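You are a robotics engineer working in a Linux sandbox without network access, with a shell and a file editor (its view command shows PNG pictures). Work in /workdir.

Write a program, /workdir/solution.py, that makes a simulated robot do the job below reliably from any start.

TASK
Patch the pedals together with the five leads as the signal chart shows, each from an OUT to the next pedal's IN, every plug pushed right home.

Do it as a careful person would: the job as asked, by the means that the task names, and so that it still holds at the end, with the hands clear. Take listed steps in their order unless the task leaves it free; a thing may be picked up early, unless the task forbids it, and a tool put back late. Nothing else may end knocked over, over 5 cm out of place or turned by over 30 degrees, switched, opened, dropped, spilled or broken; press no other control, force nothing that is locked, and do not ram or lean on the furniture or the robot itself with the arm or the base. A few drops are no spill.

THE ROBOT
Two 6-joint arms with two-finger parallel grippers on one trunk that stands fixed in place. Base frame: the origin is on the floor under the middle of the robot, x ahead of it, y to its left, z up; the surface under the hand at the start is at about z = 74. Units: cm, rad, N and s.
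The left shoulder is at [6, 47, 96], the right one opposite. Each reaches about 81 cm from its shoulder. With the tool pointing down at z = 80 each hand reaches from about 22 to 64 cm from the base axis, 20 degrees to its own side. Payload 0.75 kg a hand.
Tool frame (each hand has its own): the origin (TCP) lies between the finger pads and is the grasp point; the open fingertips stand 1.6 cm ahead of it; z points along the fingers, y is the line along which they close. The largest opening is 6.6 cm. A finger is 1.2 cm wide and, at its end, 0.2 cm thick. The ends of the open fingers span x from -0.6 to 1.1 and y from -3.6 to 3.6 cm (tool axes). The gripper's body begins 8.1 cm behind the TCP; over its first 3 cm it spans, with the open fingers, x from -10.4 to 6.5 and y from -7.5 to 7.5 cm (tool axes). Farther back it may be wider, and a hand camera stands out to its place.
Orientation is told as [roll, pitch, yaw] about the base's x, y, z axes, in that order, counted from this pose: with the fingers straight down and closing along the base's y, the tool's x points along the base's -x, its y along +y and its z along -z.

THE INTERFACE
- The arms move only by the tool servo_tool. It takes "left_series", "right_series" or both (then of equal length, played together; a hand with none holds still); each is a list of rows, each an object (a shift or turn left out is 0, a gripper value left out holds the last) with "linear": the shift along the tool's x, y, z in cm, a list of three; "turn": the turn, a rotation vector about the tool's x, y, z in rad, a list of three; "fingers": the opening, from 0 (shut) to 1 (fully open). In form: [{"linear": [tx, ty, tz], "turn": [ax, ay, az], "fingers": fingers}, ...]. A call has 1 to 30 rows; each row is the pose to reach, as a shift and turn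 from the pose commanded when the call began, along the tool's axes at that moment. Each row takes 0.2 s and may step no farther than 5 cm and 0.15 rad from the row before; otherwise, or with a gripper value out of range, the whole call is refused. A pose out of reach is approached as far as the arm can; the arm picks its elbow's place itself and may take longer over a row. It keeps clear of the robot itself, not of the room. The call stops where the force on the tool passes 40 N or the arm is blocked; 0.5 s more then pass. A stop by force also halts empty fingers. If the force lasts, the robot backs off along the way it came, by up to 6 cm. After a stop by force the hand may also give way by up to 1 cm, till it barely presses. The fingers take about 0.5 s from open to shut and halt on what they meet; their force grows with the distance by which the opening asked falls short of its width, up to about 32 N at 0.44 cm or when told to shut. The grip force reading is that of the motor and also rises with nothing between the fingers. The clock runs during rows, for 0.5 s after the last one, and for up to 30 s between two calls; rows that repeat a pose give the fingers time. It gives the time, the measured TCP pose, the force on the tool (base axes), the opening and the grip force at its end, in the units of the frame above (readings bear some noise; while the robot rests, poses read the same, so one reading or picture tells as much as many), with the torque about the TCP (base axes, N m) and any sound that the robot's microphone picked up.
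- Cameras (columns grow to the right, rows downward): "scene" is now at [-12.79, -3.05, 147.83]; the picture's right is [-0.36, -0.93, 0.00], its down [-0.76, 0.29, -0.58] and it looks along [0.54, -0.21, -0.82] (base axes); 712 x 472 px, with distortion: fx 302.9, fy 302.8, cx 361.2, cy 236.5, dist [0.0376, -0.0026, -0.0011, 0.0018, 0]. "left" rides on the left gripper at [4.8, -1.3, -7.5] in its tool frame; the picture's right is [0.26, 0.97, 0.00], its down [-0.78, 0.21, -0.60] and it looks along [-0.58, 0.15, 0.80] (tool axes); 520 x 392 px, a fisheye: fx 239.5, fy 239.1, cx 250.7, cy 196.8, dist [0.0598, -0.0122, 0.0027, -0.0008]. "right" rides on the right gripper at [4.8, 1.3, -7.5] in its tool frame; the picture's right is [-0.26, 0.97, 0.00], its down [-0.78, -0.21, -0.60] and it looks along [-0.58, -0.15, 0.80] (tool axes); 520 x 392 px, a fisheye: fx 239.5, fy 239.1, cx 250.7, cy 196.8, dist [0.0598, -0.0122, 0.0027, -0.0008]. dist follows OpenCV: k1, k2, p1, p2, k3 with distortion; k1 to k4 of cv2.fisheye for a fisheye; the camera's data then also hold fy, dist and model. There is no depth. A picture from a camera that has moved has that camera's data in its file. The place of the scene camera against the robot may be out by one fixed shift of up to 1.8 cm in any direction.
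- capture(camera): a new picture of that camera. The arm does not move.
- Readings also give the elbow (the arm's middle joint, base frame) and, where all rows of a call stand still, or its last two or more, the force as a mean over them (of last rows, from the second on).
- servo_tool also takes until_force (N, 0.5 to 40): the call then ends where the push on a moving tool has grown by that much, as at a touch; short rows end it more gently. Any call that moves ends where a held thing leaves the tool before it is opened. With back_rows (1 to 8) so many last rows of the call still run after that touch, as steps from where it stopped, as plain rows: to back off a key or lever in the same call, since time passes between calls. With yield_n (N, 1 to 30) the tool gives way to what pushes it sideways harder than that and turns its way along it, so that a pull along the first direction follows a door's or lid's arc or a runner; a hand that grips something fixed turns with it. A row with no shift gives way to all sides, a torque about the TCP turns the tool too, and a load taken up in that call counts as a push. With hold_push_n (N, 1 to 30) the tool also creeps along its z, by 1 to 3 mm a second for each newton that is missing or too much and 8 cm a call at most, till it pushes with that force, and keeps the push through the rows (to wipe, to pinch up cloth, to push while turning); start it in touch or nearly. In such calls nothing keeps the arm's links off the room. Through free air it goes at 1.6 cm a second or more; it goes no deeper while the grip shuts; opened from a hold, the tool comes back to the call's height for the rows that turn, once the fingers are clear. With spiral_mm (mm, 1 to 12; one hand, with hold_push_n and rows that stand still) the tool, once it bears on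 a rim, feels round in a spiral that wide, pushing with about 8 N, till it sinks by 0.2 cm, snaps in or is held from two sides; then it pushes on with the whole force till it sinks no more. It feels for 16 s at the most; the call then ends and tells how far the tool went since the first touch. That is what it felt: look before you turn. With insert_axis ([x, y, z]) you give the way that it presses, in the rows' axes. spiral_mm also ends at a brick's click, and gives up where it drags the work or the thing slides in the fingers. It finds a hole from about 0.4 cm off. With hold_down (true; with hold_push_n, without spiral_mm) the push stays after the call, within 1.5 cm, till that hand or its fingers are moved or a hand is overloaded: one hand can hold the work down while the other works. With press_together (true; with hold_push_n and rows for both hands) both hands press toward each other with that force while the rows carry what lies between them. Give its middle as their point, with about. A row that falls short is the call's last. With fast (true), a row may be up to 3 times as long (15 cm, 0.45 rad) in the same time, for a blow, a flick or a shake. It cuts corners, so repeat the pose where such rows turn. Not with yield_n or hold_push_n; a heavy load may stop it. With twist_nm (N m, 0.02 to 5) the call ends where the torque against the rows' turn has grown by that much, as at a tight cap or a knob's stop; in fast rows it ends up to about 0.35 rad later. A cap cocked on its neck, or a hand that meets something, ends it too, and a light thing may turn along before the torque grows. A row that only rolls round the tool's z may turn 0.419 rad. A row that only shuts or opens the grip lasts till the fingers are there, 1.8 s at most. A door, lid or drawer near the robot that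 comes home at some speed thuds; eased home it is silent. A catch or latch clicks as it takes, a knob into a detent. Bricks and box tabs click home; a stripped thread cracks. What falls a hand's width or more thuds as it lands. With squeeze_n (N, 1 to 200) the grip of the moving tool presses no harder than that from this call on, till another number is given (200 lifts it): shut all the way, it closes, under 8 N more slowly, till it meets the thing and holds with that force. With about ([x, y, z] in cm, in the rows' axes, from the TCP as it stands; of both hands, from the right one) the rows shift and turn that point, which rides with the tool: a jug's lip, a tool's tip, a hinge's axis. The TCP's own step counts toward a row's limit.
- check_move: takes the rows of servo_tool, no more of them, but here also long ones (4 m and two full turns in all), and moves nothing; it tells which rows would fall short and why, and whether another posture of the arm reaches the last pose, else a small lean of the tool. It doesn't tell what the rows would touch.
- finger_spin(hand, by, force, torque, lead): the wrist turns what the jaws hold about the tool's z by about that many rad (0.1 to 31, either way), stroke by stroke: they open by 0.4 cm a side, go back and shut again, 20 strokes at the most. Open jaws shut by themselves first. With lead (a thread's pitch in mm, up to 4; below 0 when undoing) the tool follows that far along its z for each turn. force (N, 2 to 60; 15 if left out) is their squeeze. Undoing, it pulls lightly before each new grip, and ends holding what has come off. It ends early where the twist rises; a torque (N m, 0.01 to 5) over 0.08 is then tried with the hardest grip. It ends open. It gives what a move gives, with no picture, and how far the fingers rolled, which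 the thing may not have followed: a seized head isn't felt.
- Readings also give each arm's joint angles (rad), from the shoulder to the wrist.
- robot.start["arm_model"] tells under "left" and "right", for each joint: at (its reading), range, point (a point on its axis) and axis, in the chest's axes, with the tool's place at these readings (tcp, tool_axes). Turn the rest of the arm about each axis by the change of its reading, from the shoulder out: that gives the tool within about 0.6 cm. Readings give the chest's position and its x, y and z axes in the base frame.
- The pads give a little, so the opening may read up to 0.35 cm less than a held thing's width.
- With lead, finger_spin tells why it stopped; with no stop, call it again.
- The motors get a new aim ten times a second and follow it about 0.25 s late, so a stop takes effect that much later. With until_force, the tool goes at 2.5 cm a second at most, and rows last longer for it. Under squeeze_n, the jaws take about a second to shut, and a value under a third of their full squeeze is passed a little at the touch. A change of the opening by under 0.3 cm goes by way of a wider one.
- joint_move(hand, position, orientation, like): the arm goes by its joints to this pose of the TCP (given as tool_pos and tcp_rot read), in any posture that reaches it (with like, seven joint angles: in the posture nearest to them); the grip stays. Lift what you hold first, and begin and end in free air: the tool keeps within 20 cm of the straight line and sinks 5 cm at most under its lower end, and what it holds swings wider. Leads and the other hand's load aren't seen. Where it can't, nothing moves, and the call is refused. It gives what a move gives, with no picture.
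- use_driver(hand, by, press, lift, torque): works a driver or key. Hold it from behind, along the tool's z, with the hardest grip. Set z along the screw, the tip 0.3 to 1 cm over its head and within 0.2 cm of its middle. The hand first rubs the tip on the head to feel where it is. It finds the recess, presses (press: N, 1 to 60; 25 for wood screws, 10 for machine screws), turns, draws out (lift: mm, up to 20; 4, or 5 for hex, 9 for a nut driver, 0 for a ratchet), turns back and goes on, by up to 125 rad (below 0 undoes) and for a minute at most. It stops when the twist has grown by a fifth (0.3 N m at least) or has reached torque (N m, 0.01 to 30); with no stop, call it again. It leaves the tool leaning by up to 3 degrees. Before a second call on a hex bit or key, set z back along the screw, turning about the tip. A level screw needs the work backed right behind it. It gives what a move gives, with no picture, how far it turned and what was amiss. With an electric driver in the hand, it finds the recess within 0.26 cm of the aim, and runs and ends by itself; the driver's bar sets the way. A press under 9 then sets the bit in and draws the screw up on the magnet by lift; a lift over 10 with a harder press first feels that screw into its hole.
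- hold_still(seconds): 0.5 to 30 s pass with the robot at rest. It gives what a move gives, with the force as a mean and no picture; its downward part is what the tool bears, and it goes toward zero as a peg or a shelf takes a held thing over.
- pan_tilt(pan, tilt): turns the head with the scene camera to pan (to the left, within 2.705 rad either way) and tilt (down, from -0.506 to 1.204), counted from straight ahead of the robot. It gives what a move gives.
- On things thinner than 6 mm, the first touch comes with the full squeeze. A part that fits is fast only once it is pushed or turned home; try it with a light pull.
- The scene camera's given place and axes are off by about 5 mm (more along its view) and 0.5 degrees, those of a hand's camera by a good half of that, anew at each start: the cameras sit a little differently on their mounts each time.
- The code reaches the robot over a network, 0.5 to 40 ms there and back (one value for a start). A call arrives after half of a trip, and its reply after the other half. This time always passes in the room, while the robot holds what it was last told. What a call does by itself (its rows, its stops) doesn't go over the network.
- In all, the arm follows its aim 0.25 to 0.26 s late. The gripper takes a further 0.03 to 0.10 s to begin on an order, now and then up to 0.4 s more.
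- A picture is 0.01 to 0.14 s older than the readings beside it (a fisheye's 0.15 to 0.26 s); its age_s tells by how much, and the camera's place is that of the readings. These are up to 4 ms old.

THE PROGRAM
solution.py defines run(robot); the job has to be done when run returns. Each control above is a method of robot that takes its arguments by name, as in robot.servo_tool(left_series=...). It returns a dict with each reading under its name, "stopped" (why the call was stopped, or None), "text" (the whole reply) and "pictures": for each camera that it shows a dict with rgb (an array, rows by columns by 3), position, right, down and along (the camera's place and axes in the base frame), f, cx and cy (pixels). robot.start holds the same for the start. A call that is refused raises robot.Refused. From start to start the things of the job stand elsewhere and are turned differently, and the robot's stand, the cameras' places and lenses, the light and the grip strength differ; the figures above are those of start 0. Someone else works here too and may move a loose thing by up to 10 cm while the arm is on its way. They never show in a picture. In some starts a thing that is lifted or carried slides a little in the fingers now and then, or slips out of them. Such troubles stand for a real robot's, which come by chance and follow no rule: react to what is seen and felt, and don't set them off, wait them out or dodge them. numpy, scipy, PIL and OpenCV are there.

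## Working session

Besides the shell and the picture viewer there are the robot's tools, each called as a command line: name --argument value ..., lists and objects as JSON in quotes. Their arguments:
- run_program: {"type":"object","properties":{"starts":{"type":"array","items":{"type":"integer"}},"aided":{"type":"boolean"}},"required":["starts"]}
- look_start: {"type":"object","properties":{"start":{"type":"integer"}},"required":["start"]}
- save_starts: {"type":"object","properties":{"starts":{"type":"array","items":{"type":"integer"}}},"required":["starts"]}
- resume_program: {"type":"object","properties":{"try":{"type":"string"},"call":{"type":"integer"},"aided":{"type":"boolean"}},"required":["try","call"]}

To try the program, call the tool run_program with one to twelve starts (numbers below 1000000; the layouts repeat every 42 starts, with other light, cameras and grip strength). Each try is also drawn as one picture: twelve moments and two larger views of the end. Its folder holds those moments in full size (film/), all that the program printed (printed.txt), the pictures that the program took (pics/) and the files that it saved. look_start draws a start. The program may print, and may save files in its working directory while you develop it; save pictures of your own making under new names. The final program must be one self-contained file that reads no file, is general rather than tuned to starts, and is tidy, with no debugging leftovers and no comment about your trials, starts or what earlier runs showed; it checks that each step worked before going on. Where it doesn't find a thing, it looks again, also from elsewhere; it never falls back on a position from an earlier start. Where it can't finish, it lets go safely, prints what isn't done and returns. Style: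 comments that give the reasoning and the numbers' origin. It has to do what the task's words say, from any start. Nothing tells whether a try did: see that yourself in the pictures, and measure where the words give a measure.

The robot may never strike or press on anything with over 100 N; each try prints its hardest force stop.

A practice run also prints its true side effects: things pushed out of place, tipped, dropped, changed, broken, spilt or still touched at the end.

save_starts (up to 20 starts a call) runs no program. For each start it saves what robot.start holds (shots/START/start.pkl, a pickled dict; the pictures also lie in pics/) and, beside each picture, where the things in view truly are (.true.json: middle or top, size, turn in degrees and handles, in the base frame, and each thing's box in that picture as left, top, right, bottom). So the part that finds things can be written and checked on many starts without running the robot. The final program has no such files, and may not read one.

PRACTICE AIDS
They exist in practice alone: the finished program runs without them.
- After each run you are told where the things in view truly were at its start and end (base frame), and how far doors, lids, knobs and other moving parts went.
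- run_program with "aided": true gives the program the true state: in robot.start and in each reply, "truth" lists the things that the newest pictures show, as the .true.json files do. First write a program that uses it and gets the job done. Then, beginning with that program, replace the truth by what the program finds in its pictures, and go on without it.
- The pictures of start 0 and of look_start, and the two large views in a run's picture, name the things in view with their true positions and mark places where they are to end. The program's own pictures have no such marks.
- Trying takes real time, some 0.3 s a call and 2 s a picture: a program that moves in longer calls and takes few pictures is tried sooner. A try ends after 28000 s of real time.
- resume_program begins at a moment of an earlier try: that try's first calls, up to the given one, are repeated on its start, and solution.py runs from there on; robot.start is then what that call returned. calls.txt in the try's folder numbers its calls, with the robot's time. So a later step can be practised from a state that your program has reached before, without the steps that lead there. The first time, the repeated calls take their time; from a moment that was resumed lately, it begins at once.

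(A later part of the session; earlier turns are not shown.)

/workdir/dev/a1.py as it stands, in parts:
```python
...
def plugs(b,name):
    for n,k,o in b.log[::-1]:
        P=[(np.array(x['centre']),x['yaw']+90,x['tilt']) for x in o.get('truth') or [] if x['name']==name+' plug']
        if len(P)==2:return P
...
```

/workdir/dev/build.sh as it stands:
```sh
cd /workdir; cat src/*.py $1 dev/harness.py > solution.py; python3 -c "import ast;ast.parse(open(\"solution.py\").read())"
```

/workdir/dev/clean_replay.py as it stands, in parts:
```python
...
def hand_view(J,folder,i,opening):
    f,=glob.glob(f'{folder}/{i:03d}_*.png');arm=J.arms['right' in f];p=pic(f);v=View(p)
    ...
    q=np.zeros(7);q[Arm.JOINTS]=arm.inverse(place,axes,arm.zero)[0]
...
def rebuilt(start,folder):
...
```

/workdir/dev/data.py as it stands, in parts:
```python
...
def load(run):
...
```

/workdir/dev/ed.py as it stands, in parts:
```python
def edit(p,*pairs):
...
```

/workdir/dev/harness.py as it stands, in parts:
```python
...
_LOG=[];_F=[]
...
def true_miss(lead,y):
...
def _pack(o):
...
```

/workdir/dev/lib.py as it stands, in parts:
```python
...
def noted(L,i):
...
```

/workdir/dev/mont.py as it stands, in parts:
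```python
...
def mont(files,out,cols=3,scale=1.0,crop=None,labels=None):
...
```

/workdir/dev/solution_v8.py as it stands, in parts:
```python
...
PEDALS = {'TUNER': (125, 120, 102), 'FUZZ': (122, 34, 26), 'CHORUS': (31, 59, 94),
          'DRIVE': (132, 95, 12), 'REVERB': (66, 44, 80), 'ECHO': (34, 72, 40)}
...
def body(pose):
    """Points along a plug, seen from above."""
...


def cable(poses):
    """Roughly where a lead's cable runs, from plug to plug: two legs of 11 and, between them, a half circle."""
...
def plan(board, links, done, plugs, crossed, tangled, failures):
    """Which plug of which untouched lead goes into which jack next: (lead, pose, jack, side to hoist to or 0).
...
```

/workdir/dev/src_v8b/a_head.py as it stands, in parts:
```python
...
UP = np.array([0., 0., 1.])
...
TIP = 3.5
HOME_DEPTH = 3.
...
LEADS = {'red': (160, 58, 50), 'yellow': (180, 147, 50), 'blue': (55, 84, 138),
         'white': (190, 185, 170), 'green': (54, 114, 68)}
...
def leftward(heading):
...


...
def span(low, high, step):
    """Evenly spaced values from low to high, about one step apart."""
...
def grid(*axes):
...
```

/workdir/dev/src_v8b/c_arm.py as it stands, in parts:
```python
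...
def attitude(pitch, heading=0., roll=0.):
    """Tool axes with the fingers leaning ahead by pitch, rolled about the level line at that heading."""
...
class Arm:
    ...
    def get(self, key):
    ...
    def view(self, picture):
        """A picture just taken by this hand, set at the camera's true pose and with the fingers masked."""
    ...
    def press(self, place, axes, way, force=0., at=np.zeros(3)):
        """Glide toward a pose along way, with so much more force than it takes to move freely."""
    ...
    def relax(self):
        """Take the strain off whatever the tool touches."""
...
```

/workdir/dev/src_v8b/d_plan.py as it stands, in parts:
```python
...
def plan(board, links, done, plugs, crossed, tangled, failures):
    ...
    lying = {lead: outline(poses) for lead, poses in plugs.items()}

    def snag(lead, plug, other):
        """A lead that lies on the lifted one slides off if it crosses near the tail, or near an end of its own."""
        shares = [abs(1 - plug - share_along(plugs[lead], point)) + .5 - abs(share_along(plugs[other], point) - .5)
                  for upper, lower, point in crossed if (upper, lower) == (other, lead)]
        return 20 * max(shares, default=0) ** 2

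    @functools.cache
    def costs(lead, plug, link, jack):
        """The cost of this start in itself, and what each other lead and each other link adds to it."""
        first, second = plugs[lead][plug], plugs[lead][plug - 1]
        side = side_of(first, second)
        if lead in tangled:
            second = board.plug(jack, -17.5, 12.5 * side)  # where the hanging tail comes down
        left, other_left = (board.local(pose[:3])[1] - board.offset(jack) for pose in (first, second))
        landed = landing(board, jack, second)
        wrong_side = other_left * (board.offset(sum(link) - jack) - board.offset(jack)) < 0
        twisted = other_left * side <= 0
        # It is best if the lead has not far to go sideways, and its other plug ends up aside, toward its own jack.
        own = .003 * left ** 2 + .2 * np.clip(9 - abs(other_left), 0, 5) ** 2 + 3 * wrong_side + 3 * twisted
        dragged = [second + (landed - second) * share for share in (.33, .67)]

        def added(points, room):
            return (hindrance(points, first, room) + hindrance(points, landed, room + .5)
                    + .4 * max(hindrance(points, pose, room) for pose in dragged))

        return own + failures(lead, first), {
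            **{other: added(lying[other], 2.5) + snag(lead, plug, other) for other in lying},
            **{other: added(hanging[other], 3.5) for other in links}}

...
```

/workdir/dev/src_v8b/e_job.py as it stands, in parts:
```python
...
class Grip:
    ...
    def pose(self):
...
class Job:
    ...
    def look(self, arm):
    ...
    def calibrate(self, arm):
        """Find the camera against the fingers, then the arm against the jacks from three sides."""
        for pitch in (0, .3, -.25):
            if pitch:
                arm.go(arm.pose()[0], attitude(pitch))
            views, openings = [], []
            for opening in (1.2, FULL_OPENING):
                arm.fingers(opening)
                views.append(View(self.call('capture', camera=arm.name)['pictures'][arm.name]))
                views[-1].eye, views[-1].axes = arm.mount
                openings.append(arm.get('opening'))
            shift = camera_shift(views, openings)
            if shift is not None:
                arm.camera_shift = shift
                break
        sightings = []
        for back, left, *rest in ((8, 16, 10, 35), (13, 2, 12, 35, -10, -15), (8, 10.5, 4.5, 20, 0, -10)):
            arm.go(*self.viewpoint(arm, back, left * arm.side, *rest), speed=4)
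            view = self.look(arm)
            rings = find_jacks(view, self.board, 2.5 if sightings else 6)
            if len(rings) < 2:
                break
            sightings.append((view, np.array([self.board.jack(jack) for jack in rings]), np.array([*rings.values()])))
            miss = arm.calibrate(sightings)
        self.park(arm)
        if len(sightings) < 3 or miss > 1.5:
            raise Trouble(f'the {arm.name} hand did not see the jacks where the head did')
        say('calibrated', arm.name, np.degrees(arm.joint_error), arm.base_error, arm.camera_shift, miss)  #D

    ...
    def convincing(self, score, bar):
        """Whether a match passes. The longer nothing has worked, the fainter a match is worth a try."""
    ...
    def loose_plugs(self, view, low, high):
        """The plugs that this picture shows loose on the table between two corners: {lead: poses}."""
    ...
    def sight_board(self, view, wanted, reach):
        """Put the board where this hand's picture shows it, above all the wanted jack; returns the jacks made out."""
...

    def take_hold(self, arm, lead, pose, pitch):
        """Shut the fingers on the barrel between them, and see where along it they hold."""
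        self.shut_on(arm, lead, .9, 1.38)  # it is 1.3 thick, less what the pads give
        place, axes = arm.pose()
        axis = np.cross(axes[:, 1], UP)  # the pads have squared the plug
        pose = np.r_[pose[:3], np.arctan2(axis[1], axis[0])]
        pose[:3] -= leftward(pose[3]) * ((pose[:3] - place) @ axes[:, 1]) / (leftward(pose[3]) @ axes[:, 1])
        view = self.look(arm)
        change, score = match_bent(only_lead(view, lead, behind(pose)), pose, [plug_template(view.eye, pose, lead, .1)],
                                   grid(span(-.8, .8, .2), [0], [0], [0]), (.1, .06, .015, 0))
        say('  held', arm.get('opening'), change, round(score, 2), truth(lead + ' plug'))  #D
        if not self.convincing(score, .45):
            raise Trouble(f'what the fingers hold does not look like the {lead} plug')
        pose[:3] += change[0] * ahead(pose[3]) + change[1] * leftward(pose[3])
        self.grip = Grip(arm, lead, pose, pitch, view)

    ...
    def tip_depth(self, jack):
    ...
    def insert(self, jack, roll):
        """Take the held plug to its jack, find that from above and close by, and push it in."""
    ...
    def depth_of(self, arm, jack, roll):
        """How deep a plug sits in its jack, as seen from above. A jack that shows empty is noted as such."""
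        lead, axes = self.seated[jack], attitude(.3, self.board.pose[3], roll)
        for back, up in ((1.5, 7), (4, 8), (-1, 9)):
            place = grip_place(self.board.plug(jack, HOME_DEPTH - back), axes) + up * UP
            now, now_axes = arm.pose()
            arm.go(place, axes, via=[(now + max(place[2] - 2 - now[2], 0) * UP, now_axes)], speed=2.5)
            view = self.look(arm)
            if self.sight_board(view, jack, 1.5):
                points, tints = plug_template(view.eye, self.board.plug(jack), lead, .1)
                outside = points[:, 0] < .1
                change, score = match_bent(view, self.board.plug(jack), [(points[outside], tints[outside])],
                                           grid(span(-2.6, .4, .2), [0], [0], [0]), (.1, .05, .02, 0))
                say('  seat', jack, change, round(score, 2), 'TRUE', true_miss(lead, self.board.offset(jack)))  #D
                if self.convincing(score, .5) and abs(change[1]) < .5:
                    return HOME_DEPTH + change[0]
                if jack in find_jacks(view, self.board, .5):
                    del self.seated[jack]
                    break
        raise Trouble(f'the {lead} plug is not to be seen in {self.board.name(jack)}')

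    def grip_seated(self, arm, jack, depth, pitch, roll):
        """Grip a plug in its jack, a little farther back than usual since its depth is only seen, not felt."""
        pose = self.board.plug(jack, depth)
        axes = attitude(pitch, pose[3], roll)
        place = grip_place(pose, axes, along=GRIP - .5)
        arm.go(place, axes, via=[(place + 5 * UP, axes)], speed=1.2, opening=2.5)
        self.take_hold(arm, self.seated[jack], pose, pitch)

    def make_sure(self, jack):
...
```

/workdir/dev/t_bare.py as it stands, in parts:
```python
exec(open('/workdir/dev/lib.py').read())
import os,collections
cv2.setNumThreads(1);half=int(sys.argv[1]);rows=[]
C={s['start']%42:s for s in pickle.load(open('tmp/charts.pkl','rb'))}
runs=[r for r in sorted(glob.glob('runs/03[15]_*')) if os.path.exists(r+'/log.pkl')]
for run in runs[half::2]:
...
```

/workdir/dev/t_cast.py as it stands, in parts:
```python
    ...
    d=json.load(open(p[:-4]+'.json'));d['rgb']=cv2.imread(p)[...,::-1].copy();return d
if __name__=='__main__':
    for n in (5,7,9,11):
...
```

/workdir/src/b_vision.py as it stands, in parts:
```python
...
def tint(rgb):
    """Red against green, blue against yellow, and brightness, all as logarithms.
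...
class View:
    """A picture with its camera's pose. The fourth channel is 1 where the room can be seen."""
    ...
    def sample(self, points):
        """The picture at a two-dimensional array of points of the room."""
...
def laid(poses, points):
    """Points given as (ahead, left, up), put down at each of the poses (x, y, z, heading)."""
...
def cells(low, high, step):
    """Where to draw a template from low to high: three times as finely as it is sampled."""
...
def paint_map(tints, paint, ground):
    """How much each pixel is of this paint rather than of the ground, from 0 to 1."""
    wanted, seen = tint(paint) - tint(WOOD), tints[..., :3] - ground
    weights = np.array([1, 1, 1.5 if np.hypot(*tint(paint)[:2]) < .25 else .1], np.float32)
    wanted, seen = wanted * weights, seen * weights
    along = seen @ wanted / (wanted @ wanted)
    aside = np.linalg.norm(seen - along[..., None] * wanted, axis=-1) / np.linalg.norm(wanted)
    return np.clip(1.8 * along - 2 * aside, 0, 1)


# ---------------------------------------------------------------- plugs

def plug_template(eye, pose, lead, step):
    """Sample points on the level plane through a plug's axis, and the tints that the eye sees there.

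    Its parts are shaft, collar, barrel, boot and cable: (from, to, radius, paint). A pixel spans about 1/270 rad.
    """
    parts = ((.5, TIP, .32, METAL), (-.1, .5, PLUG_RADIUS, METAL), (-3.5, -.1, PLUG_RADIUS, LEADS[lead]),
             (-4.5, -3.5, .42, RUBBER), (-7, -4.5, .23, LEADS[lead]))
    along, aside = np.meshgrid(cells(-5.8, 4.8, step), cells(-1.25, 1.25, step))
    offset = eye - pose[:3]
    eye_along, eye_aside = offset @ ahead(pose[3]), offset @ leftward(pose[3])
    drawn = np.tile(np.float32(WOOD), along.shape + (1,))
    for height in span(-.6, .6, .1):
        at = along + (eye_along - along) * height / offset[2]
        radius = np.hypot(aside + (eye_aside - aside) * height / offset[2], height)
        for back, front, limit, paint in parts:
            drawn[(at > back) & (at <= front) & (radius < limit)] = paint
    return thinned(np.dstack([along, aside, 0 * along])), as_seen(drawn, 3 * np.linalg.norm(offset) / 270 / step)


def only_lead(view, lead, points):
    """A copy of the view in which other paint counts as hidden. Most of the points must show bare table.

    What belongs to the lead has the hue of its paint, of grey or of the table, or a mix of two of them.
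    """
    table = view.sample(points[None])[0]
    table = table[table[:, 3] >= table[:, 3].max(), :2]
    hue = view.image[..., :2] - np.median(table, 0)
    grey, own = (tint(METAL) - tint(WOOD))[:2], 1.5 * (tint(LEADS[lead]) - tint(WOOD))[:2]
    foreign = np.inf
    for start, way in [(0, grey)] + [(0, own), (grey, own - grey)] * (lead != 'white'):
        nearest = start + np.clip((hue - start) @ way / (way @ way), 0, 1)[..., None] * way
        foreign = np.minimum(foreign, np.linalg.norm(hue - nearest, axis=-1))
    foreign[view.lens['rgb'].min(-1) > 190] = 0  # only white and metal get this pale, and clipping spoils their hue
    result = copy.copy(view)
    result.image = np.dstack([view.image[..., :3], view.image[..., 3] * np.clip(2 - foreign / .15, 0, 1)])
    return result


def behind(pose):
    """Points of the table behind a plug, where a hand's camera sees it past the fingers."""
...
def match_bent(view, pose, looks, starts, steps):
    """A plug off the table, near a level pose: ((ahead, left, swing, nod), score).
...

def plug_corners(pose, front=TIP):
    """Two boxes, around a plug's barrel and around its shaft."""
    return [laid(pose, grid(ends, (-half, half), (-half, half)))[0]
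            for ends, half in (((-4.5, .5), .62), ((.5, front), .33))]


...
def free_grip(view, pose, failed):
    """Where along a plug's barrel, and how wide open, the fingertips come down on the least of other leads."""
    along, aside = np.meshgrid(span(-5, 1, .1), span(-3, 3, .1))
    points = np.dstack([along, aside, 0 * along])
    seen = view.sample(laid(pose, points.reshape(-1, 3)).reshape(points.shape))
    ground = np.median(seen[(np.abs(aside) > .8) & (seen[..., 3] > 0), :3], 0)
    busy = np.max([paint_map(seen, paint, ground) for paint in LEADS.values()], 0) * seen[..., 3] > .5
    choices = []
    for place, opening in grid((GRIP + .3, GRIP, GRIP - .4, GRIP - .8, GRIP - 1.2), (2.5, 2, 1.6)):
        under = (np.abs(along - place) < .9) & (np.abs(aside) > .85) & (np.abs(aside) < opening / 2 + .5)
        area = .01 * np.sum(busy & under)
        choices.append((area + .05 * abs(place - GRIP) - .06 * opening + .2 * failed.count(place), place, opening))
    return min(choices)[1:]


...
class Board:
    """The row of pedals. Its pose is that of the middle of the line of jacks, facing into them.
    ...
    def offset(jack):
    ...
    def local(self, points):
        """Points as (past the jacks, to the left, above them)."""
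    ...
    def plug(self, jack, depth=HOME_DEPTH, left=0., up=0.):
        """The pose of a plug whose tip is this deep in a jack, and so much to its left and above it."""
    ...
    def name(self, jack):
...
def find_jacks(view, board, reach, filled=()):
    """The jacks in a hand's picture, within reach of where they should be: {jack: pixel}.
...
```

```bash
cd /workdir && python3 - <<'E'
import sys;sys.path.insert(0,'dev')
from ed import edit
edit('src/b_vision.py',
('''    return np.clip(1.8 * along - 2 * aside, 0, 1)
''','''    return np.clip(1.8 * along - 2 * aside, 0, 1)


def any_lead(seen, ground):
    """Which samples show the paint of one lead or another."""
    return np.max([paint_map(seen, paint, ground) for paint in LEADS.values()], 0) * seen[..., 3] > .5


def table_tint(view, points):
    """The table's tint in this picture. Most of the points that are in sight must show bare table."""
    table = view.sample(points[None])[0]
    return np.median(table[table[:, 3] >= table[:, 3].max(), :3], 0)
'''),
('''def plug_template(eye, pose, lead, step):
    """Sample points on the level plane through a plug's axis, and the tints that the eye sees there.
''','''def plug_template(eye, pose, lead, step, end=4.8):
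    """Sample points on the level plane through a plug's axis, up to end along it, and the tints seen there.
'''),
("cells(-5.8, 4.8, step)","cells(-5.8, end, step)"),
('''    """A copy of the view in which other paint counts as hidden. Most of the points must show bare table.
''','''    """A copy of the view in which other paint counts as hidden. The points are those of the table nearby.
'''),
('''    table = view.sample(points[None])[0]
    table = table[table[:, 3] >= table[:, 3].max(), :2]
    hue = view.image[..., :2] - np.median(table, 0)
''','''    hue = view.image[..., :2] - table_tint(view, points)[:2]
'''),
('''    busy = np.max([paint_map(seen, paint, ground) for paint in LEADS.values()], 0) * seen[..., 3] > .5
    choices = []
''','''    busy, choices = any_lead(seen, ground), []
'''),
('''def plug_corners(pose, front=TIP):''','''def is_bare(view, pose):
    """Whether the place of a plug's barrel is in sight and shows no lead. A barrel paints over half of it."""
    seen = view.sample(laid(pose, grid(span(-3.4, -1, .2), (-.4, 0, .4), [0])))
    return np.mean(seen[..., 3] * ~any_lead(seen, table_tint(view, behind(pose)))) > .75


def plug_corners(pose, front=TIP):'''))
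edit('src/e_job.py',
('''    def take_hold(self, arm, lead, pose, pitch):
        """Shut the fingers on the barrel between them, and see where along it they hold."""
''','''    def take_hold(self, arm, lead, pose, pitch, end=4.8):
        """Shut the fingers on the barrel between them, and see where along it they hold. It shows up to end."""
'''),
('''        view = self.look(arm)
        change, score = match_bent(only_lead(view, lead, behind(pose)), pose, [plug_template(view.eye, pose, lead, .1)],
''','''        view = self.look(arm)
        looks = [plug_template(view.eye, pose, lead, .1, end)]
        change, score = match_bent(only_lead(view, lead, behind(pose)), pose, looks,
'''),
('''        lead, axes = self.seated[jack], attitude(.3, self.board.pose[3], roll)
''','''        lead, axes, gone = self.seated[jack], attitude(.3, self.board.pose[3], roll), False
'''),
('''            if self.sight_board(view, jack, 1.5):
                points, tints = plug_template(view.eye, self.board.plug(jack), lead, .1)
                outside = points[:, 0] < .1
                change, score = match_bent(view, self.board.plug(jack), [(points[outside], tints[outside])],
                                           grid(span(-2.6, .4, .2), [0], [0], [0]), (.1, .05, .02, 0))
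                say('  seat', jack, change, round(score, 2), 'TRUE', true_miss(lead, self.board.offset(jack)))  #D
                if self.convincing(score, .5) and abs(change[1]) < .5:
                    return HOME_DEPTH + change[0]
                if jack in find_jacks(view, self.board, .5):
                    del self.seated[jack]
                    break
''','''            if not self.sight_board(view, jack, 1.5):
                continue
            home = self.board.plug(jack)
            for shown in (view, only_lead(view, lead, behind(home))):  # another cable may hang across it
                change, score = match_bent(shown, home, [plug_template(view.eye, home, lead, .1, end=.1)],
                                           grid(span(-2.6, .4, .2), [0], [0], [0]), (.1, .05, .02, 0))
                say('  seat', jack, change, round(score, 2), 'TRUE', true_miss(lead, self.board.offset(jack)))  #D
                if self.convincing(score, .45) and -HOME_DEPTH < change[0] < .8 and abs(change[1]) < .5:
                    return HOME_DEPTH + change[0]
            # A plug that has snapped in is more likely hidden than gone, unless its place shows bare.
            gone = gone or jack not in self.snapped or is_bare(view, home)
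        if gone:
            del self.seated[jack]
'''),
('''        self.take_hold(arm, self.seated[jack], pose, pitch)
''','''        try:
            self.take_hold(arm, self.seated[jack], pose, pitch, end=.1)  # its shaft is inside the pedal
        finally:
            if arm.get('opening') < .1:  # nothing is there, so the plug that was seen lies on the table below
                del self.seated[jack]
'''))
E
grep -n "plug_corners(" src/*.py; grep -h "fingers shut to 0\.[01]" runs/*/say.txt | sed 's/.*shut to //' | cut -d' ' -f1 | sort | uniq -c
cat > dev/t_445.py <<'E'
exec(open('/workdir/dev/clean_replay.py').read())
F='tmp/pics445';J=rebuilt(445,F);B=J.board
seated={1:'white',4:'white',2:'red',5:'red',3:'yellow',6:'yellow',7:'blue',10:'blue',8:'green',11:'green'}
def say(*a):
    if 'rings' not in a[0]: print(*a)
for i,jack,op in ((705,1,6.6),(705,0,6.6),(707,2,6.6),(709,3,6.6),(711,4,6.6),(709,5,6.6),(711,5,6.6),(713,5,6.6),(701,5,2.5),(821,2,2.5),(824,2,1.2),(852,2,1.2),(867,2,1.2),(885,2,1.2)):
    J.seated=dict(seated);J.seated.setdefault(jack,'white');J.snapped=set(J.seated)
    arm,v=hand_view(J,F,i,op);lead=J.seated[jack];print('--',i,jack,lead);J.look=lambda a:v;arm.go=lambda *a,**k:None;J.shut_on=lambda *a:None
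    try:
        if op>2: J.board=B;print('  depth',J.depth_of(arm,jack,0),'bare',is_bare(v,J.board.plug(jack)))
        else: J.grip_seated(arm,jack,3.1,.3,0)
    except Trouble as t: print(t,'| still noted:',jack in J.seated)
E
python3 dev/t_445.py
```

```text
src/b_vision.py:240:def plug_corners(pose, front=TIP):
src/e_job.py:171:            view.hide(plug_corners(self.board.plug(jack))[0])
src/e_job.py:279:                view.hide(plug_corners(before.plug(jack))[0])
src/e_job.py:524:        for corners in plug_corners(pose):
      7 0.0
      1 0.01
      1 0.02
      1 0.04
-- 705 1 white
  seat 1 [ 0.18 -0.06  0.01  0.  ] 0.82 TRUE 
  depth 3.1750000000000003 bare False
-- 705 0 white
  seat 0 [1.5  0.6  0.24 0.  ] 0.13 TRUE 
  seat 0 [1.5  0.6  0.24 0.  ] 0.13 TRUE 
  seat 0 [1.3  0.6  0.24 0.  ] 0.06 TRUE 
  seat 0 [1.3  0.6  0.24 0.  ] 0.06 TRUE 
  seat 0 [1.3  0.45 0.24 0.  ] 0.05 TRUE 
  seat 0 [1.3  0.45 0.24 0.  ] 0.05 TRUE 
the white plug is not to be seen in TUNER IN | still noted: False
-- 707 2 red
  seat 2 [0.1  0.03 0.01 0.  ] 0.67 TRUE 
  depth 3.1 bare False
-- 709 3 yellow
  seat 3 [0.13 0.01 0.01 0.  ] 0.73 TRUE 
  depth 3.125 bare False
-- 711 4 white
  seat 4 [ 0.1   0.   -0.01  0.  ] 0.79 TRUE 
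  depth 3.1 bare False
-- 709 5 red
  seat 5 [ 0.1  -0.08 -0.02  0.  ] 0.32 TRUE 
  seat 5 [ 0.18 -0.14 -0.02  0.  ] 0.61 TRUE 
  depth 3.1750000000000003 bare False
-- 711 5 red
  seat 5 [ 0.05 -0.05 -0.02  0.  ] 0.27 TRUE 
  seat 5 [ 0.2  -0.1  -0.02  0.  ] 0.6 TRUE 
  depth 3.2 bare False
-- 713 5 red
  seat 5 [ 0.05  0.01 -0.01  0.  ] 0.25 TRUE 
  seat 5 [ 0.23 -0.14 -0.04  0.  ] 0.61 TRUE 
  depth 3.225 bare False
-- 701 5 red
  seat 5 [ 0.15 -0.01 -0.05  0.  ] 0.26 TRUE 
  seat 5 [ 0.2   0.   -0.04  0.  ] 0.57 TRUE 
  depth 3.2 bare False
-- 821 2 red
  seat 2 [0.1  0.   0.01 0.  ] 0.67 TRUE 
  depth 3.1 bare False
-- 824 2 red
  held 1.2 [ 0.4  -0.6  -0.18  0.  ] 0.55 None
-- 852 2 red
  held 1.2 [ 0.3  -0.6  -0.18  0.  ] 0.53 None
-- 867 2 red
  held 1.2 [ 0.2  -0.22 -0.06  0.  ] 0.56 None
-- 885 2 red
  held 1.2 [ 0.2  -0.33 -0.1   0.  ] 0.57 None
```

```bash
cd /workdir && cat > dev/t_regrip.py <<'E'
exec(open('/workdir/dev/clean_replay.py').read())
import os
def variants(v,lead,pose,place,axes):
    axis=np.cross(axes[:,1],UP);pose=np.r_[pose[:3],np.arctan2(axis[1],axis[0])]
    pose[:3]-=leftward(pose[3])*((pose[:3]-place)@axes[:,1])/(leftward(pose[3])@axes[:,1])
    m=only_lead(v,lead,behind(pose));out=''
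    for end,steps in ((4.8,(.1,.06,.015,0)),(.1,(.1,.06,.015,0)),(.1,(.1,.06,0,0)),(.1,(.1,0,0,0)),(-1,(.1,0,0,0))):
        c,s=match_bent(m,pose,[plug_template(v.eye,pose,lead,.1,end)],grid(span(-.8,.8,.2),[0],[0],[0]),steps);out+=' | %.2f a%5.2f l%5.2f'%(s,c[0],c[1])
    return out
F='tmp/pics445';J=rebuilt(445,F)
for i in (824,852,867,885):
    arm,v=hand_view(J,F,i,1.2);print('445         ',i,'red    2',variants(v,'red',J.board.plug(2,3.1),*arm.pose()))
for run in sorted(glob.glob('runs/0[23]*')):
    if not os.path.exists(run+'/log.pkl'): continue
    L=None;lines=[l.split() for l in open(run+'/say.txt')]
    for w in lines:
        if len(w)>3 and w[1] in('NOT','START'):
            L=L or pickle.load(open(run+'/log.pkl','rb'));jack=int(w[3]);lead=min((x for x in lines if len(x)>3 and x[1]=='RESULT' and int(x[3])==jack),key=lambda x:abs(int(x[0])-int(w[0])),default=[0,0,None])[2]
            i=next((int(x[0]) for x in lines if len(x)>1 and x[1]=='held' and 0<int(x[0])-int(w[0])<8),None)
            if not i or not lead: continue
            v,n=noted(L,i);print(run[5:].ljust(12),i,lead.ljust(6),jack,variants(v,lead,Board(n['board'],None).plug(jack,3.1),*n['pose']))
E
python3 dev/t_regrip.py
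```

```text
445          824 red    2  | 0.19 a 0.22 l 0.00 | 0.55 a 0.30 l-0.60 | 0.50 a 0.30 l-0.01 | 0.50 a 0.30 l 0.00 | 0.68 a 0.33 l 0.00
445          852 red    2  | 0.12 a 0.25 l-0.06 | 0.53 a 0.30 l-0.60 | 0.42 a 0.25 l-0.01 | 0.42 a 0.27 l 0.00 | 0.58 a 0.27 l 0.00
445          867 red    2  | 0.20 a 0.15 l 0.03 | 0.56 a 0.20 l-0.22 | 0.55 a 0.20 l-0.04 | 0.53 a 0.20 l 0.00 | 0.68 a 0.20 l 0.00
445          885 red    2  | 0.17 a 0.15 l 0.04 | 0.57 a 0.20 l-0.33 | 0.53 a 0.17 l-0.04 | 0.52 a 0.17 l 0.00 | 0.67 a 0.20 l 0.00Traceback (most recent call last):
  File "/workdir/dev/t_regrip.py", line 18, in <module>
    L=L or pickle.load(open(run+'/log.pkl','rb'));jack=int(w[3]);lead=min((x for x in lines if len(x)>3 and x[1]=='RESULT' and int(x[3])==jack),key=lambda x:abs(int(x[0])-int(w[0])),default=[0,0,None])[2]
                                                       ~~~^^^^^^
ValueError: invalid literal for int() with base 10: 'red'
```

```bash
cd /workdir && sed -i "s/if len(w)>3 and w\[1\] in('NOT','START'):/if len(w)>3 and w[1] in('NOT','START') and w[3].isdigit():/; s/x\[1\]=='RESULT' and int(x\[3\])==jack/x[1]=='RESULT' and x[3]==str(jack)/" dev/t_regrip.py && python3 dev/t_regrip.py
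```

```text
445          824 red    2  | 0.19 a 0.22 l 0.00 | 0.55 a 0.30 l-0.60 | 0.50 a 0.30 l-0.01 | 0.50 a 0.30 l 0.00 | 0.68 a 0.33 l 0.00
445          852 red    2  | 0.12 a 0.25 l-0.06 | 0.53 a 0.30 l-0.60 | 0.42 a 0.25 l-0.01 | 0.42 a 0.27 l 0.00 | 0.58 a 0.27 l 0.00
445          867 red    2  | 0.20 a 0.15 l 0.03 | 0.56 a 0.20 l-0.22 | 0.55 a 0.20 l-0.04 | 0.53 a 0.20 l 0.00 | 0.68 a 0.20 l 0.00
445          885 red    2  | 0.17 a 0.15 l 0.04 | 0.57 a 0.20 l-0.33 | 0.53 a 0.17 l-0.04 | 0.52 a 0.17 l 0.00 | 0.67 a 0.20 l 0.00
024_start219 117 yellow 4  | 0.63 a-1.13 l 0.06 | 0.60 a-1.13 l 0.03 | 0.54 a-1.10 l 0.10 | 0.47 a-1.08 l 0.00 | 0.48 a-1.10 l 0.00
025_start265 455 green  8  | 0.66 a-0.15 l-0.12 | 0.76 a-0.15 l-0.12 | 0.74 a-0.12 l-0.06 | 0.73 a-0.17 l 0.00 | 0.74 a-0.15 l 0.00
029_start297 90 white  11  | 0.62 a 0.10 l-0.04 | 0.76 a 0.15 l-0.06 | 0.74 a 0.15 l 0.00 | 0.74 a 0.15 l 0.00 | 0.73 a 0.15 l 0.00
029_start299 82 yellow 5  | 0.61 a 0.03 l-0.01 | 0.62 a 0.03 l-0.01 | 0.62 a 0.03 l-0.04 | 0.60 a 0.03 l 0.00 | 0.64 a 0.03 l 0.00
029_start305 86 white  7  | 0.74 a 0.10 l 0.07 | 0.79 a 0.10 l 0.09 | 0.79 a 0.10 l 0.03 | 0.78 a 0.10 l 0.00 | 0.78 a 0.10 l 0.00
029_start306 83 white  10  | 0.71 a 0.00 l 0.03 | 0.81 a 0.00 l 0.01 | 0.81 a 0.00 l 0.04 | 0.78 a 0.00 l 0.00 | 0.78 a 0.00 l 0.00
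031_start337 128 white  10  | 0.69 a-0.17 l-0.04 | 0.77 a-0.17 l-0.04 | 0.77 a-0.17 l-0.03 | 0.76 a-0.17 l 0.00 | 0.76 a-0.17 l 0.00
031_start347 213 red    1  | 0.63 a-0.35 l 0.01 | 0.64 a-0.33 l-0.20 | 0.61 a-0.35 l 0.04 | 0.60 a-0.35 l 0.00 | 0.72 a-0.38 l 0.00
031_start347 510 green  11  | 0.50 a-0.33 l 0.00 | 0.78 a-0.30 l-0.04 | 0.78 a-0.30 l-0.04 | 0.77 a-0.30 l 0.00 | 0.79 a-0.27 l 0.00
```

```bash
cd /workdir && python3 - <<'E'
import sys;sys.path.insert(0,'dev')
from ed import edit
edit('src/b_vision.py',
("def plug_corners(pose, front=TIP):","def plug_corners(pose):"),("((.5, front), .33)","((.5, TIP), .33)"))
edit('src/e_job.py',
('''    def take_hold(self, arm, lead, pose, pitch, end=4.8):
        """Shut the fingers on the barrel between them, and see where along it they hold. It shows up to end."""
''','''    def take_hold(self, arm, lead, pose, pitch, seated=False):
        """Shut the fingers on the barrel between them, and see where along it they hold."""
'''),
('''        looks = [plug_template(view.eye, pose, lead, .1, end)]
        change, score = match_bent(only_lead(view, lead, behind(pose)), pose, looks,
                                   grid(span(-.8, .8, .2), [0], [0], [0]), (.1, .06, .015, 0))
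''','''        # Of a plug in its jack only the rear shows against the table, which tells no more than its place lengthwise.
        end, steps = (-1, (.1, 0, 0, 0)) if seated else (4.8, (.1, .06, .015, 0))
        looks = [plug_template(view.eye, pose, lead, .1, end)]
        change, score = match_bent(only_lead(view, lead, behind(pose)), pose, looks,
                                   grid(span(-.8, .8, .2), [0], [0], [0]), steps)
'''),
("pose, pitch, end=.1)  # its shaft is inside the pedal","pose, pitch, seated=True)"))
E
python3 dev/t_445.py | tail -8
cat > dev/t_plan2.py <<'E'
exec(open('/workdir/dev/lib.py').read())
import re,os,collections
from numpy import array
cv2.setNumThreads(1)
names=list(PEDALS);order=[0,2,1,3,5,4];links=[(2*a+1,2*b) for a,b in zip(order,order[1:])]
def layouts():
    if os.path.exists('tmp/layouts.pkl'): return pickle.load(open('tmp/layouts.pkl','rb'))
    out={}
    for s in pickle.load(open('tmp/charts.pkl','rb')):
        k=s['start']%42
        if k in out or not s['chain']: continue
        v=View(s['pic']);pose=s['pose'].copy();e=pose[2]-78.6;pose[2]-=e;v.eye[2]-=e;x,y=pose[:2]
        J=Job.__new__(Job);J.board=Board(pose,names);J.plugs={};J.misses=[];J.setbacks=0;J.seated={}
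        P=J.loose_plugs(v,(17,y-56),(x+14,y+56))
        if sum(map(len,P.values()))<10: continue
        cr=[]
        for r in sorted(glob.glob('runs/0[23]*/say.txt'))[::-1]:
            if int(r.split('start')[1].split('/')[0])%42==k and int(r[5:8])>=26:
                for l in open(r):
                    if ' plan ' in l: break
                    if ' CROSS ' in l:
                        pair,c=eval(re.sub(r'\) \[','), [',l.split('CROSS ')[1],count=1))
                        cr+=[(u,pair[1-pair.index(u)],p) for u,p in c]
                break
        out[k]=pose,P,cr
    pickle.dump(out,open('tmp/layouts.pkl','wb'));return out
def inside(B,link,pose):
    return cv2.pointPolygonTest(np.float32(np.vstack([B.jack(link[0])[:2],cable([B.plug(j) for j in link]),B.jack(link[1])[:2]])),tuple(map(float,body(pose)[1])),False)>0
def simulate(plan,pose,P,cr,rng=None):
    B=Board(pose,names);P={l:[p+(0 if rng is None else rng.normal(size=4)*(.3,.3,0,.03)) for p in P[l]] for l in P};done=[];T={l for c in cr for l in c[:2]};txt=[];n=0
    for _ in range(5):
        lead,p,jack,h=plan(B,links,done,P,[c for c in cr if c[0] in P and c[1] in P],T,lambda *a:0)
        u=[sum(inside(B,l,q) for l in done) for q in sorted(P[lead],key=lambda q:q is not p)];n+=u[0]>0
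        txt.append('%s%d>%d%s'%(lead[0].upper() if h else lead[0],int(B.local(p[:3])[1]<max(B.local(q[:3])[1] for q in P[lead])),jack,'(%d%d)'%tuple(u) if any(u) else ''))
        done.append(next(l for l in links if jack in l));del P[lead]
    return ' '.join(txt),n
if __name__=='__main__':
    O={};exec(open('dev/solution_v8.py').read(),O)
    Ls=layouts();rng=np.random.default_rng(0)
    for k in sorted(Ls):
        print(k,len(Ls[k][2]),collections.Counter(simulate(O['plan'],*Ls[k],rng)[0] for _ in range(3)).most_common(),flush=True)
E
time python3 dev/t_plan2.py
```

```text
-- 824 2 red
  held 1.2 [0.33 0.   0.   0.  ] 0.68 None
-- 852 2 red
  held 1.2 [0.27 0.   0.   0.  ] 0.58 None
-- 867 2 red
  held 1.2 [0.2 0.  0.  0. ] 0.68 None
-- 885 2 red
  held 1.2 [0.2 0.  0.  0. ] 0.67 None
0 0 [('b0>3 y1>5 g0>8 r1>4 w0>7(01)', 1), ('b0>3 g0>8 w0>7(01) y1>5 r1>4', 1), ('b0>3 g0>7 w1>11(11) y1>5 r1>4', 1)]
1 2 [('W0>7 g0>8 y1>5 B0>3 r1>4', 2), ('W0>7 y1>5 r1>4 g0>8 B0>3', 1)]
2 2 [('W1>10 B0>3 g0>8 y1>5 r1>4', 3)]
3 2 [('W1>11 y0>2 b0>3 G1>10 r1>4', 2), ('W1>11 y0>2 b0>3 r1>4 G1>10', 1)]
4 3 [('y0>2 r1>4 W0>7 B0>3 g0>8', 1), ('W0>7 y0>2 B0>3 r1>4 g0>8', 1), ('W0>7 g0>8 y0>2 B0>3 r1>4', 1)]
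5 0 [('y1>5 b0>3 r1>4 w1>10 g0>8', 2), ('y1>5 b0>3 w1>10 g0>8 r1>4', 1)]
6 2 [('b1>8 y1>5 r1>4 W0>3 G1>10(01)', 2), ('b0>3 W0>8 y1>5 G1>10(01) r1>4', 1)]
7 4 [('W0>7 B0>3 g0>8 y0>2(01) r1>4', 3)]
9 0 [('w1>10 g0>8 y0>1 b0>3 r1>2', 2), ('y0>1 b0>3 r1>2 w1>10 g0>8', 1)]
11 4 [('W0>7 g0>8 y0>2 B0>3 r1>4', 2), ('W0>7 y0>2 B0>3 g0>8 r1>4', 1)]
12 2 [('w1>10 g0>8 Y0>1 B0>3 r1>2', 3)]
13 0 [('y0>2 b0>3 r1>4 w0>7 g0>8', 2), ('y0>2 r1>4 b0>3 w0>7 g0>8', 1)]
14 0 [('b0>3 w0>7 g0>8 y1>5 r1>4', 2), ('b0>3 w1>10 g0>8 y1>5 r1>4', 1)]
15 0 [('y1>4 b0>3 r1>2 w0>7 g0>8', 1), ('w0>7 y1>4 b0>3 r1>2 g0>8', 1), ('w0>7 g0>8 y1>4 b0>3 r1>2', 1)]
16 0 [('y1>5 b0>3 r1>4 w0>7 g0>8', 1), ('y0>2 b0>3 r1>4 w0>7 g0>8', 1), ('y0>2 b0>3 w0>7 g0>8 r1>4', 1)]
17 2 [('y1>5 B0>3 r1>4 W0>7 g0>8', 3)]
18 0 [('b0>3 w1>10 y1>5 g0>8 r1>4', 1), ('b0>3 y1>5 r1>4 w1>10 g0>8', 1), ('b0>3 y1>5 w1>10 g0>8 r1>4', 1)]
19 0 [('b0>3 y1>5 r1>4 w1>10 g0>8', 2), ('b0>3 w1>10 g0>8 y1>5 r1>4', 1)]
20 2 [('B0>3 W1>10 g0>8 y1>5 r1>4', 2), ('B0>3 W1>10 y1>5 r1>4 g0>8', 1)]
21 0 [('y1>5 b0>3 r1>4 w1>10 g0>8', 1), ('y1>5 r1>4 b0>3 w1>10 g0>8', 1), ('y1>5 b0>3 r1>4 w0>7 g0>8', 1)]
22 0 [('y1>5 b0>3 r1>4 w1>10 g0>8', 2), ('y1>5 b0>3 w1>10 g0>8 r1>4', 1)]
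23 0 [('y1>5 r1>4 b0>3 w1>10 g0>8', 1), ('y1>5 b0>3 r1>4 w1>10 g0>8', 1), ('y1>5 b0>3 w1>10 g0>8 r1>4', 1)]
24 0 [('y1>5 b0>3 r1>4 w0>7 g0>8', 3)]
25 2 [('R0>2 Y1>4(11) B0>3 W1>10 g0>8', 2), ('R1>4 Y0>2(10) B0>3 W1>10 g0>8', 1)]
26 0 [('y1>5 b0>3 r1>4 w0>7 g0>8', 3)]
27 0 [('g0>8 w1>10 b1>6 y1>5 r1>4', 2), ('g0>8 w1>10 b0>3 y1>5 r1>4', 1)]
28 3 [('G0>8 y1>5 b0>3 r1>4 W1>10(10)', 1), ('y1>5 G0>8 b0>3 W1>10(10) r1>4', 1), ('G0>8 y1>5 r1>4 b0>3 W1>10(10)', 1)]
29 0 [('b0>3 w0>7 g0>8 y1>5 r1>4', 1), ('y1>5 b0>3 w1>10 g0>8 r1>4', 1), ('y1>5 b0>3 r1>4 w1>10 g0>8', 1)]
30 0 [('w1>10 b1>6 y1>5 g0>8 r1>4', 1), ('w1>10 b1>6 g0>8 y1>5 r1>4', 1), ('g0>8 w1>10 b1>6 y1>5 r1>4', 1)]
31 3 [('g0>7 B0>8 Y0>2 r1>4 W0>3', 2), ('B0>7 Y0>2 r1>4 g0>8 W0>3', 1)]
32 0 [('y1>5 b0>3 w1>10 g0>8 r1>4', 1), ('y1>5 b0>3 r1>4 w0>7 g0>8', 1), ('y1>5 r1>4 b0>3 w0>7 g0>8', 1)]
33 2 [('b0>2 w1>10 g0>8 R0>3 Y1>4(10)', 2), ('b0>2 w1>10 R0>3 Y1>4(10) g0>8', 1)]
34 0 [('y0>2 b0>3 r1>4 w0>7 g0>8', 3)]
35 0 [('b0>3 y0>2(01) r1>4 w1>10 g0>8', 2), ('y1>5 b0>3 w1>10 g0>8 r1>4', 1)]
36 0 [('g0>8 w1>10 b1>6 y1>5 r1>4', 3)]
37 0 [('y0>1 b0>3 r1>2 w1>10 g0>8', 2), ('y0>1 b0>3 w1>10 r1>2 g0>8', 1)]
38 0 [('y0>2 b0>3 r1>4 w1>10 g0>8', 2), ('y1>5 b0>3 r1>4 w1>10 g0>8', 1)]
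39 2 [('y1>5 B0>3 r1>4 W1>10 g0>8', 1), ('y0>2 B0>3 r1>4 W1>10 g0>8', 1), ('y0>2 B0>3 r1>4 W0>7 g0>8', 1)]
40 2 [('W1>10 g0>8 y1>5 B0>3(01) r1>4', 2), ('W1>10 y1>5 B0>3 g0>8 r1>4', 1)]
41 0 [('b1>6 w1>10 g0>8 y1>5 r1>4', 3)]
real	1m59.623s
user	1m58.556s
sys	0m0.525s
```

```bash
cd /workdir && python3 - <<'E'
import sys;sys.path.insert(0,'dev')
from ed import edit
edit('src/d_plan.py',
('''    @functools.cache
    def costs(lead, plug, link, jack):
''','''    def traps(link, lead):
        """A lead with both its plugs inside a finished loop has to be threaded through it, which can coil it."""
        loop = cv2.convexHull(np.float32(hanging[link]))
        return all(cv2.pointPolygonTest(loop, body(pose)[1].tolist(), False) > 0 for pose in plugs[lead])

    @functools.cache
    def costs(lead, plug, link, jack):
'''),
("{other: added(hanging[other], 3.5) for other in links}","{other: added(hanging[other], 3.5) + 3 * traps(other, lead) for other in links}"))
E
cat > dev/t_plan3.py <<'E'
exec(open('dev/t_plan2.py').read().split("if __name__")[0])
O={};exec(open('dev/solution_v8.py').read(),O);Ls=layouts();same=0
for k in sorted(Ls)[int(sys.argv[1])::2]:
    for seed in range(6 if k in (0,25) else 1):
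        a,b=(simulate(f,*Ls[k],np.random.default_rng(seed))[0] for f in (O['plan'],plan))
        same+=a==b
        if a!=b or k==25: print(k,a,' -> ',b,flush=True)
print('same',same)
E
time (OMP_NUM_THREADS=1 python3 dev/t_plan3.py 0 > tmp/o0 2>&1 & OMP_NUM_THREADS=1 python3 dev/t_plan3.py 1 > tmp/o1 2>&1; wait); cat tmp/o0 tmp/o1
python3 - <<'E'
import glob,cv2,numpy as np,sys
sys.path.insert(0,'/workdir/dev');from mont import mont
F=[f for s in range(1000,1020) for f in sorted(glob.glob(f'/workdir/shots/{s}/pics/*.png'))]
mont([cv2.resize(cv2.imread(f),(170,120),interpolation=cv2.INTER_AREA) for f in F],'/workdir/tmp/a.png',9,1,None,[f.split('/')[3] for f in F])
E
```

```text
0 y1>5 b0>3 g0>7 r1>4 w1>11(11)  ->  g0>8 y1>5 b0>3 r1>4 w0>7(01)
same 24
25 R0>2 Y1>4(11) B0>3 W1>10 g0>8  ->  R1>4 Y0>2(10) B0>3 W1>10 g0>8
25 R0>2 Y1>4(11) B0>3 W1>10 g0>8  ->  R1>4 Y0>2(10) B0>3 W1>10 g0>8
25 R1>4 Y0>2(10) B0>3 W1>10 g0>8  ->  R1>4 Y0>2(10) B0>3 W1>10 g0>8
25 R1>4 Y0>2(10) B0>3 W1>10 g0>8  ->  R1>4 Y0>2(10) B0>3 W1>10 g0>8
25 R1>4 Y0>2(10) B0>3 W1>10 g0>8  ->  R1>4 Y0>2(10) B0>3 W1>10 g0>8
25 R0>2 Y1>4(11) B0>3 W1>10 g0>8  ->  R1>4 Y0>2(10) B0>3 W1>10 g0>8
same 22
real	0m15.190s
user	0m29.228s
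sys	0m0.092s
```

View /workdir/tmp/a.png

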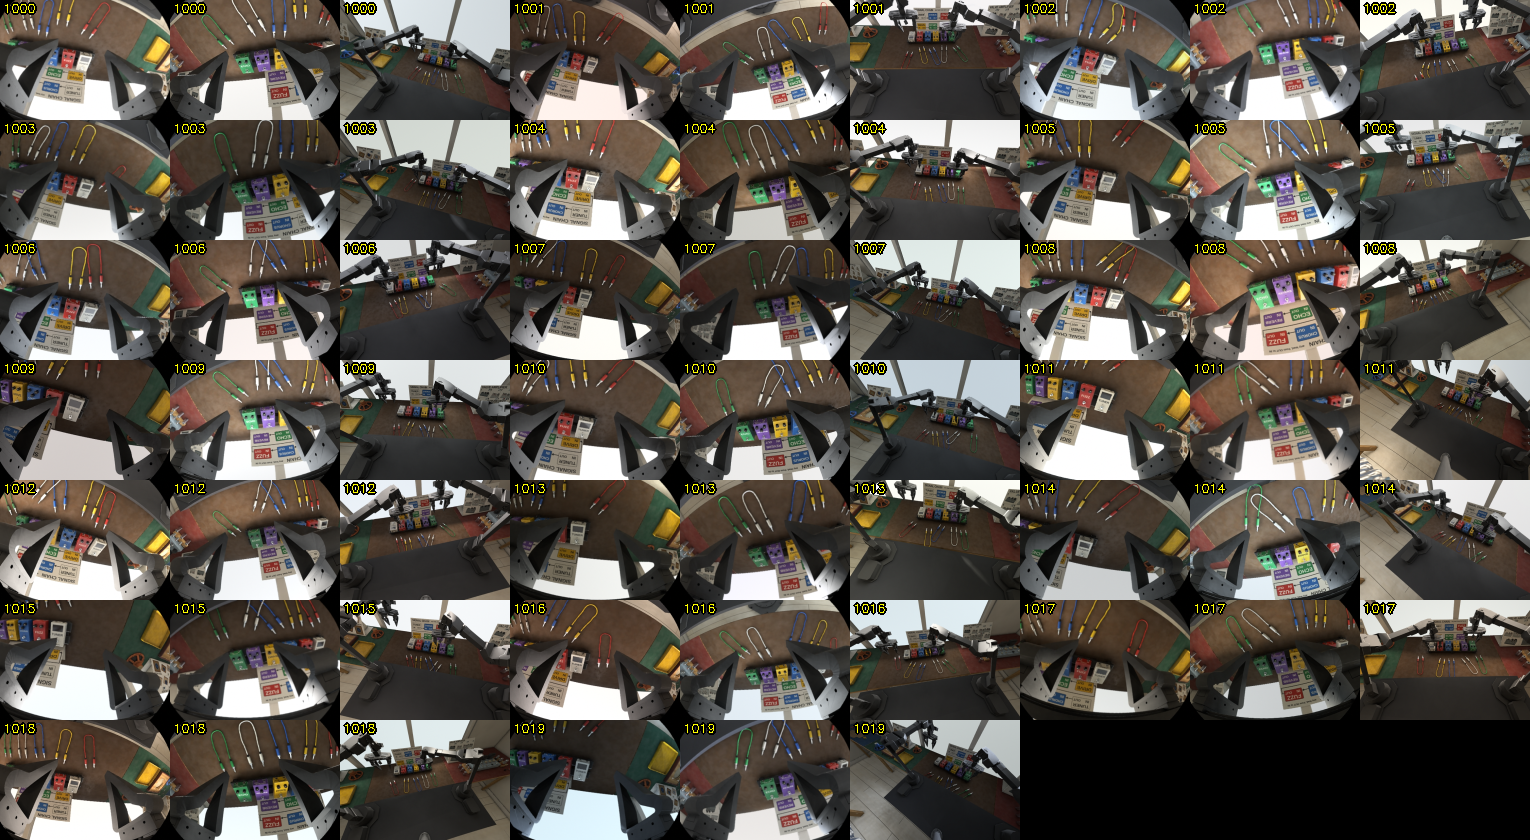

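```bash
cd /workdir && cp -r src dev/src_v9 && cat > dev/faults2.py <<'E'

# fault injection, for practice only
_st={};_push=Job.push;_call=Job.call
def _setup(self):
    if not _st:
        s=self.robot.start;r=np.random.default_rng(int(abs(s['left_tool_pos'][0]*1e4+s['right_tool_pos'][1]*1e2+s['left_tool_pos'][1]*1e6)))
        p=r.permutation(10).tolist();_st['todo']={p[0]:'fake',p[1]:'short',p[2]:'short'};_st['same']=set()
        for c in ('scene','left','right'):
            g=r.normal(size=3);g-=g.mean();_st[c]=np.exp(g*.27/np.linalg.norm(g))
        if np.median(tint(s['pictures']['scene']['rgb'])[...,0])>.2: _st['scene']=np.ones(3)
        say('FAULT casts',_st)
def _cast_call(self,name,**k):
    _setup(self);o=_call(self,name,**k)
    if name=='capture':
        p=o['pictures'][k['camera']];p['rgb']=np.uint8(np.clip(p['rgb']*_st[k['camera']],0,255));_LOG[-1]=(name,k,_pack(o))
    return o
def _faulty_push(self,jack,roll,left=0.,up=0.):
    kind=None
    if jack not in self.seated:
        kind=_st['todo'].pop(len(self.seated),None)
        same={'red':'FUZZ','yellow':'DRIVE','blue':'CHORUS','green':'ECHO','white':'TUNER'}[self.grip.lead]==self.board.pedals[jack//2]
        if not kind and same and jack not in _st['same']: kind='short';_st['same'].add(jack)
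    if kind: say('FAULT',kind,self.grip.lead,self.board.name(jack))
    if kind=='fake': return 3.
    if kind=='short':
        arm=self.grip.arm;press=arm.press
        def cut(*a,**k):
            if self.tip_depth(jack)>1.6: raise StopIteration
            return press(*a,**k)
        arm.press=cut
        try: return _push(self,jack,roll,left,up)
        except StopIteration: arm.relax();return self.tip_depth(jack)
        finally: del arm.press
    return _push(self,jack,roll,left,up)
Job.push=_faulty_push;Job.call=_cast_call
E
sh dev/build.sh dev/faults2.py
```

```text
(no output)
```

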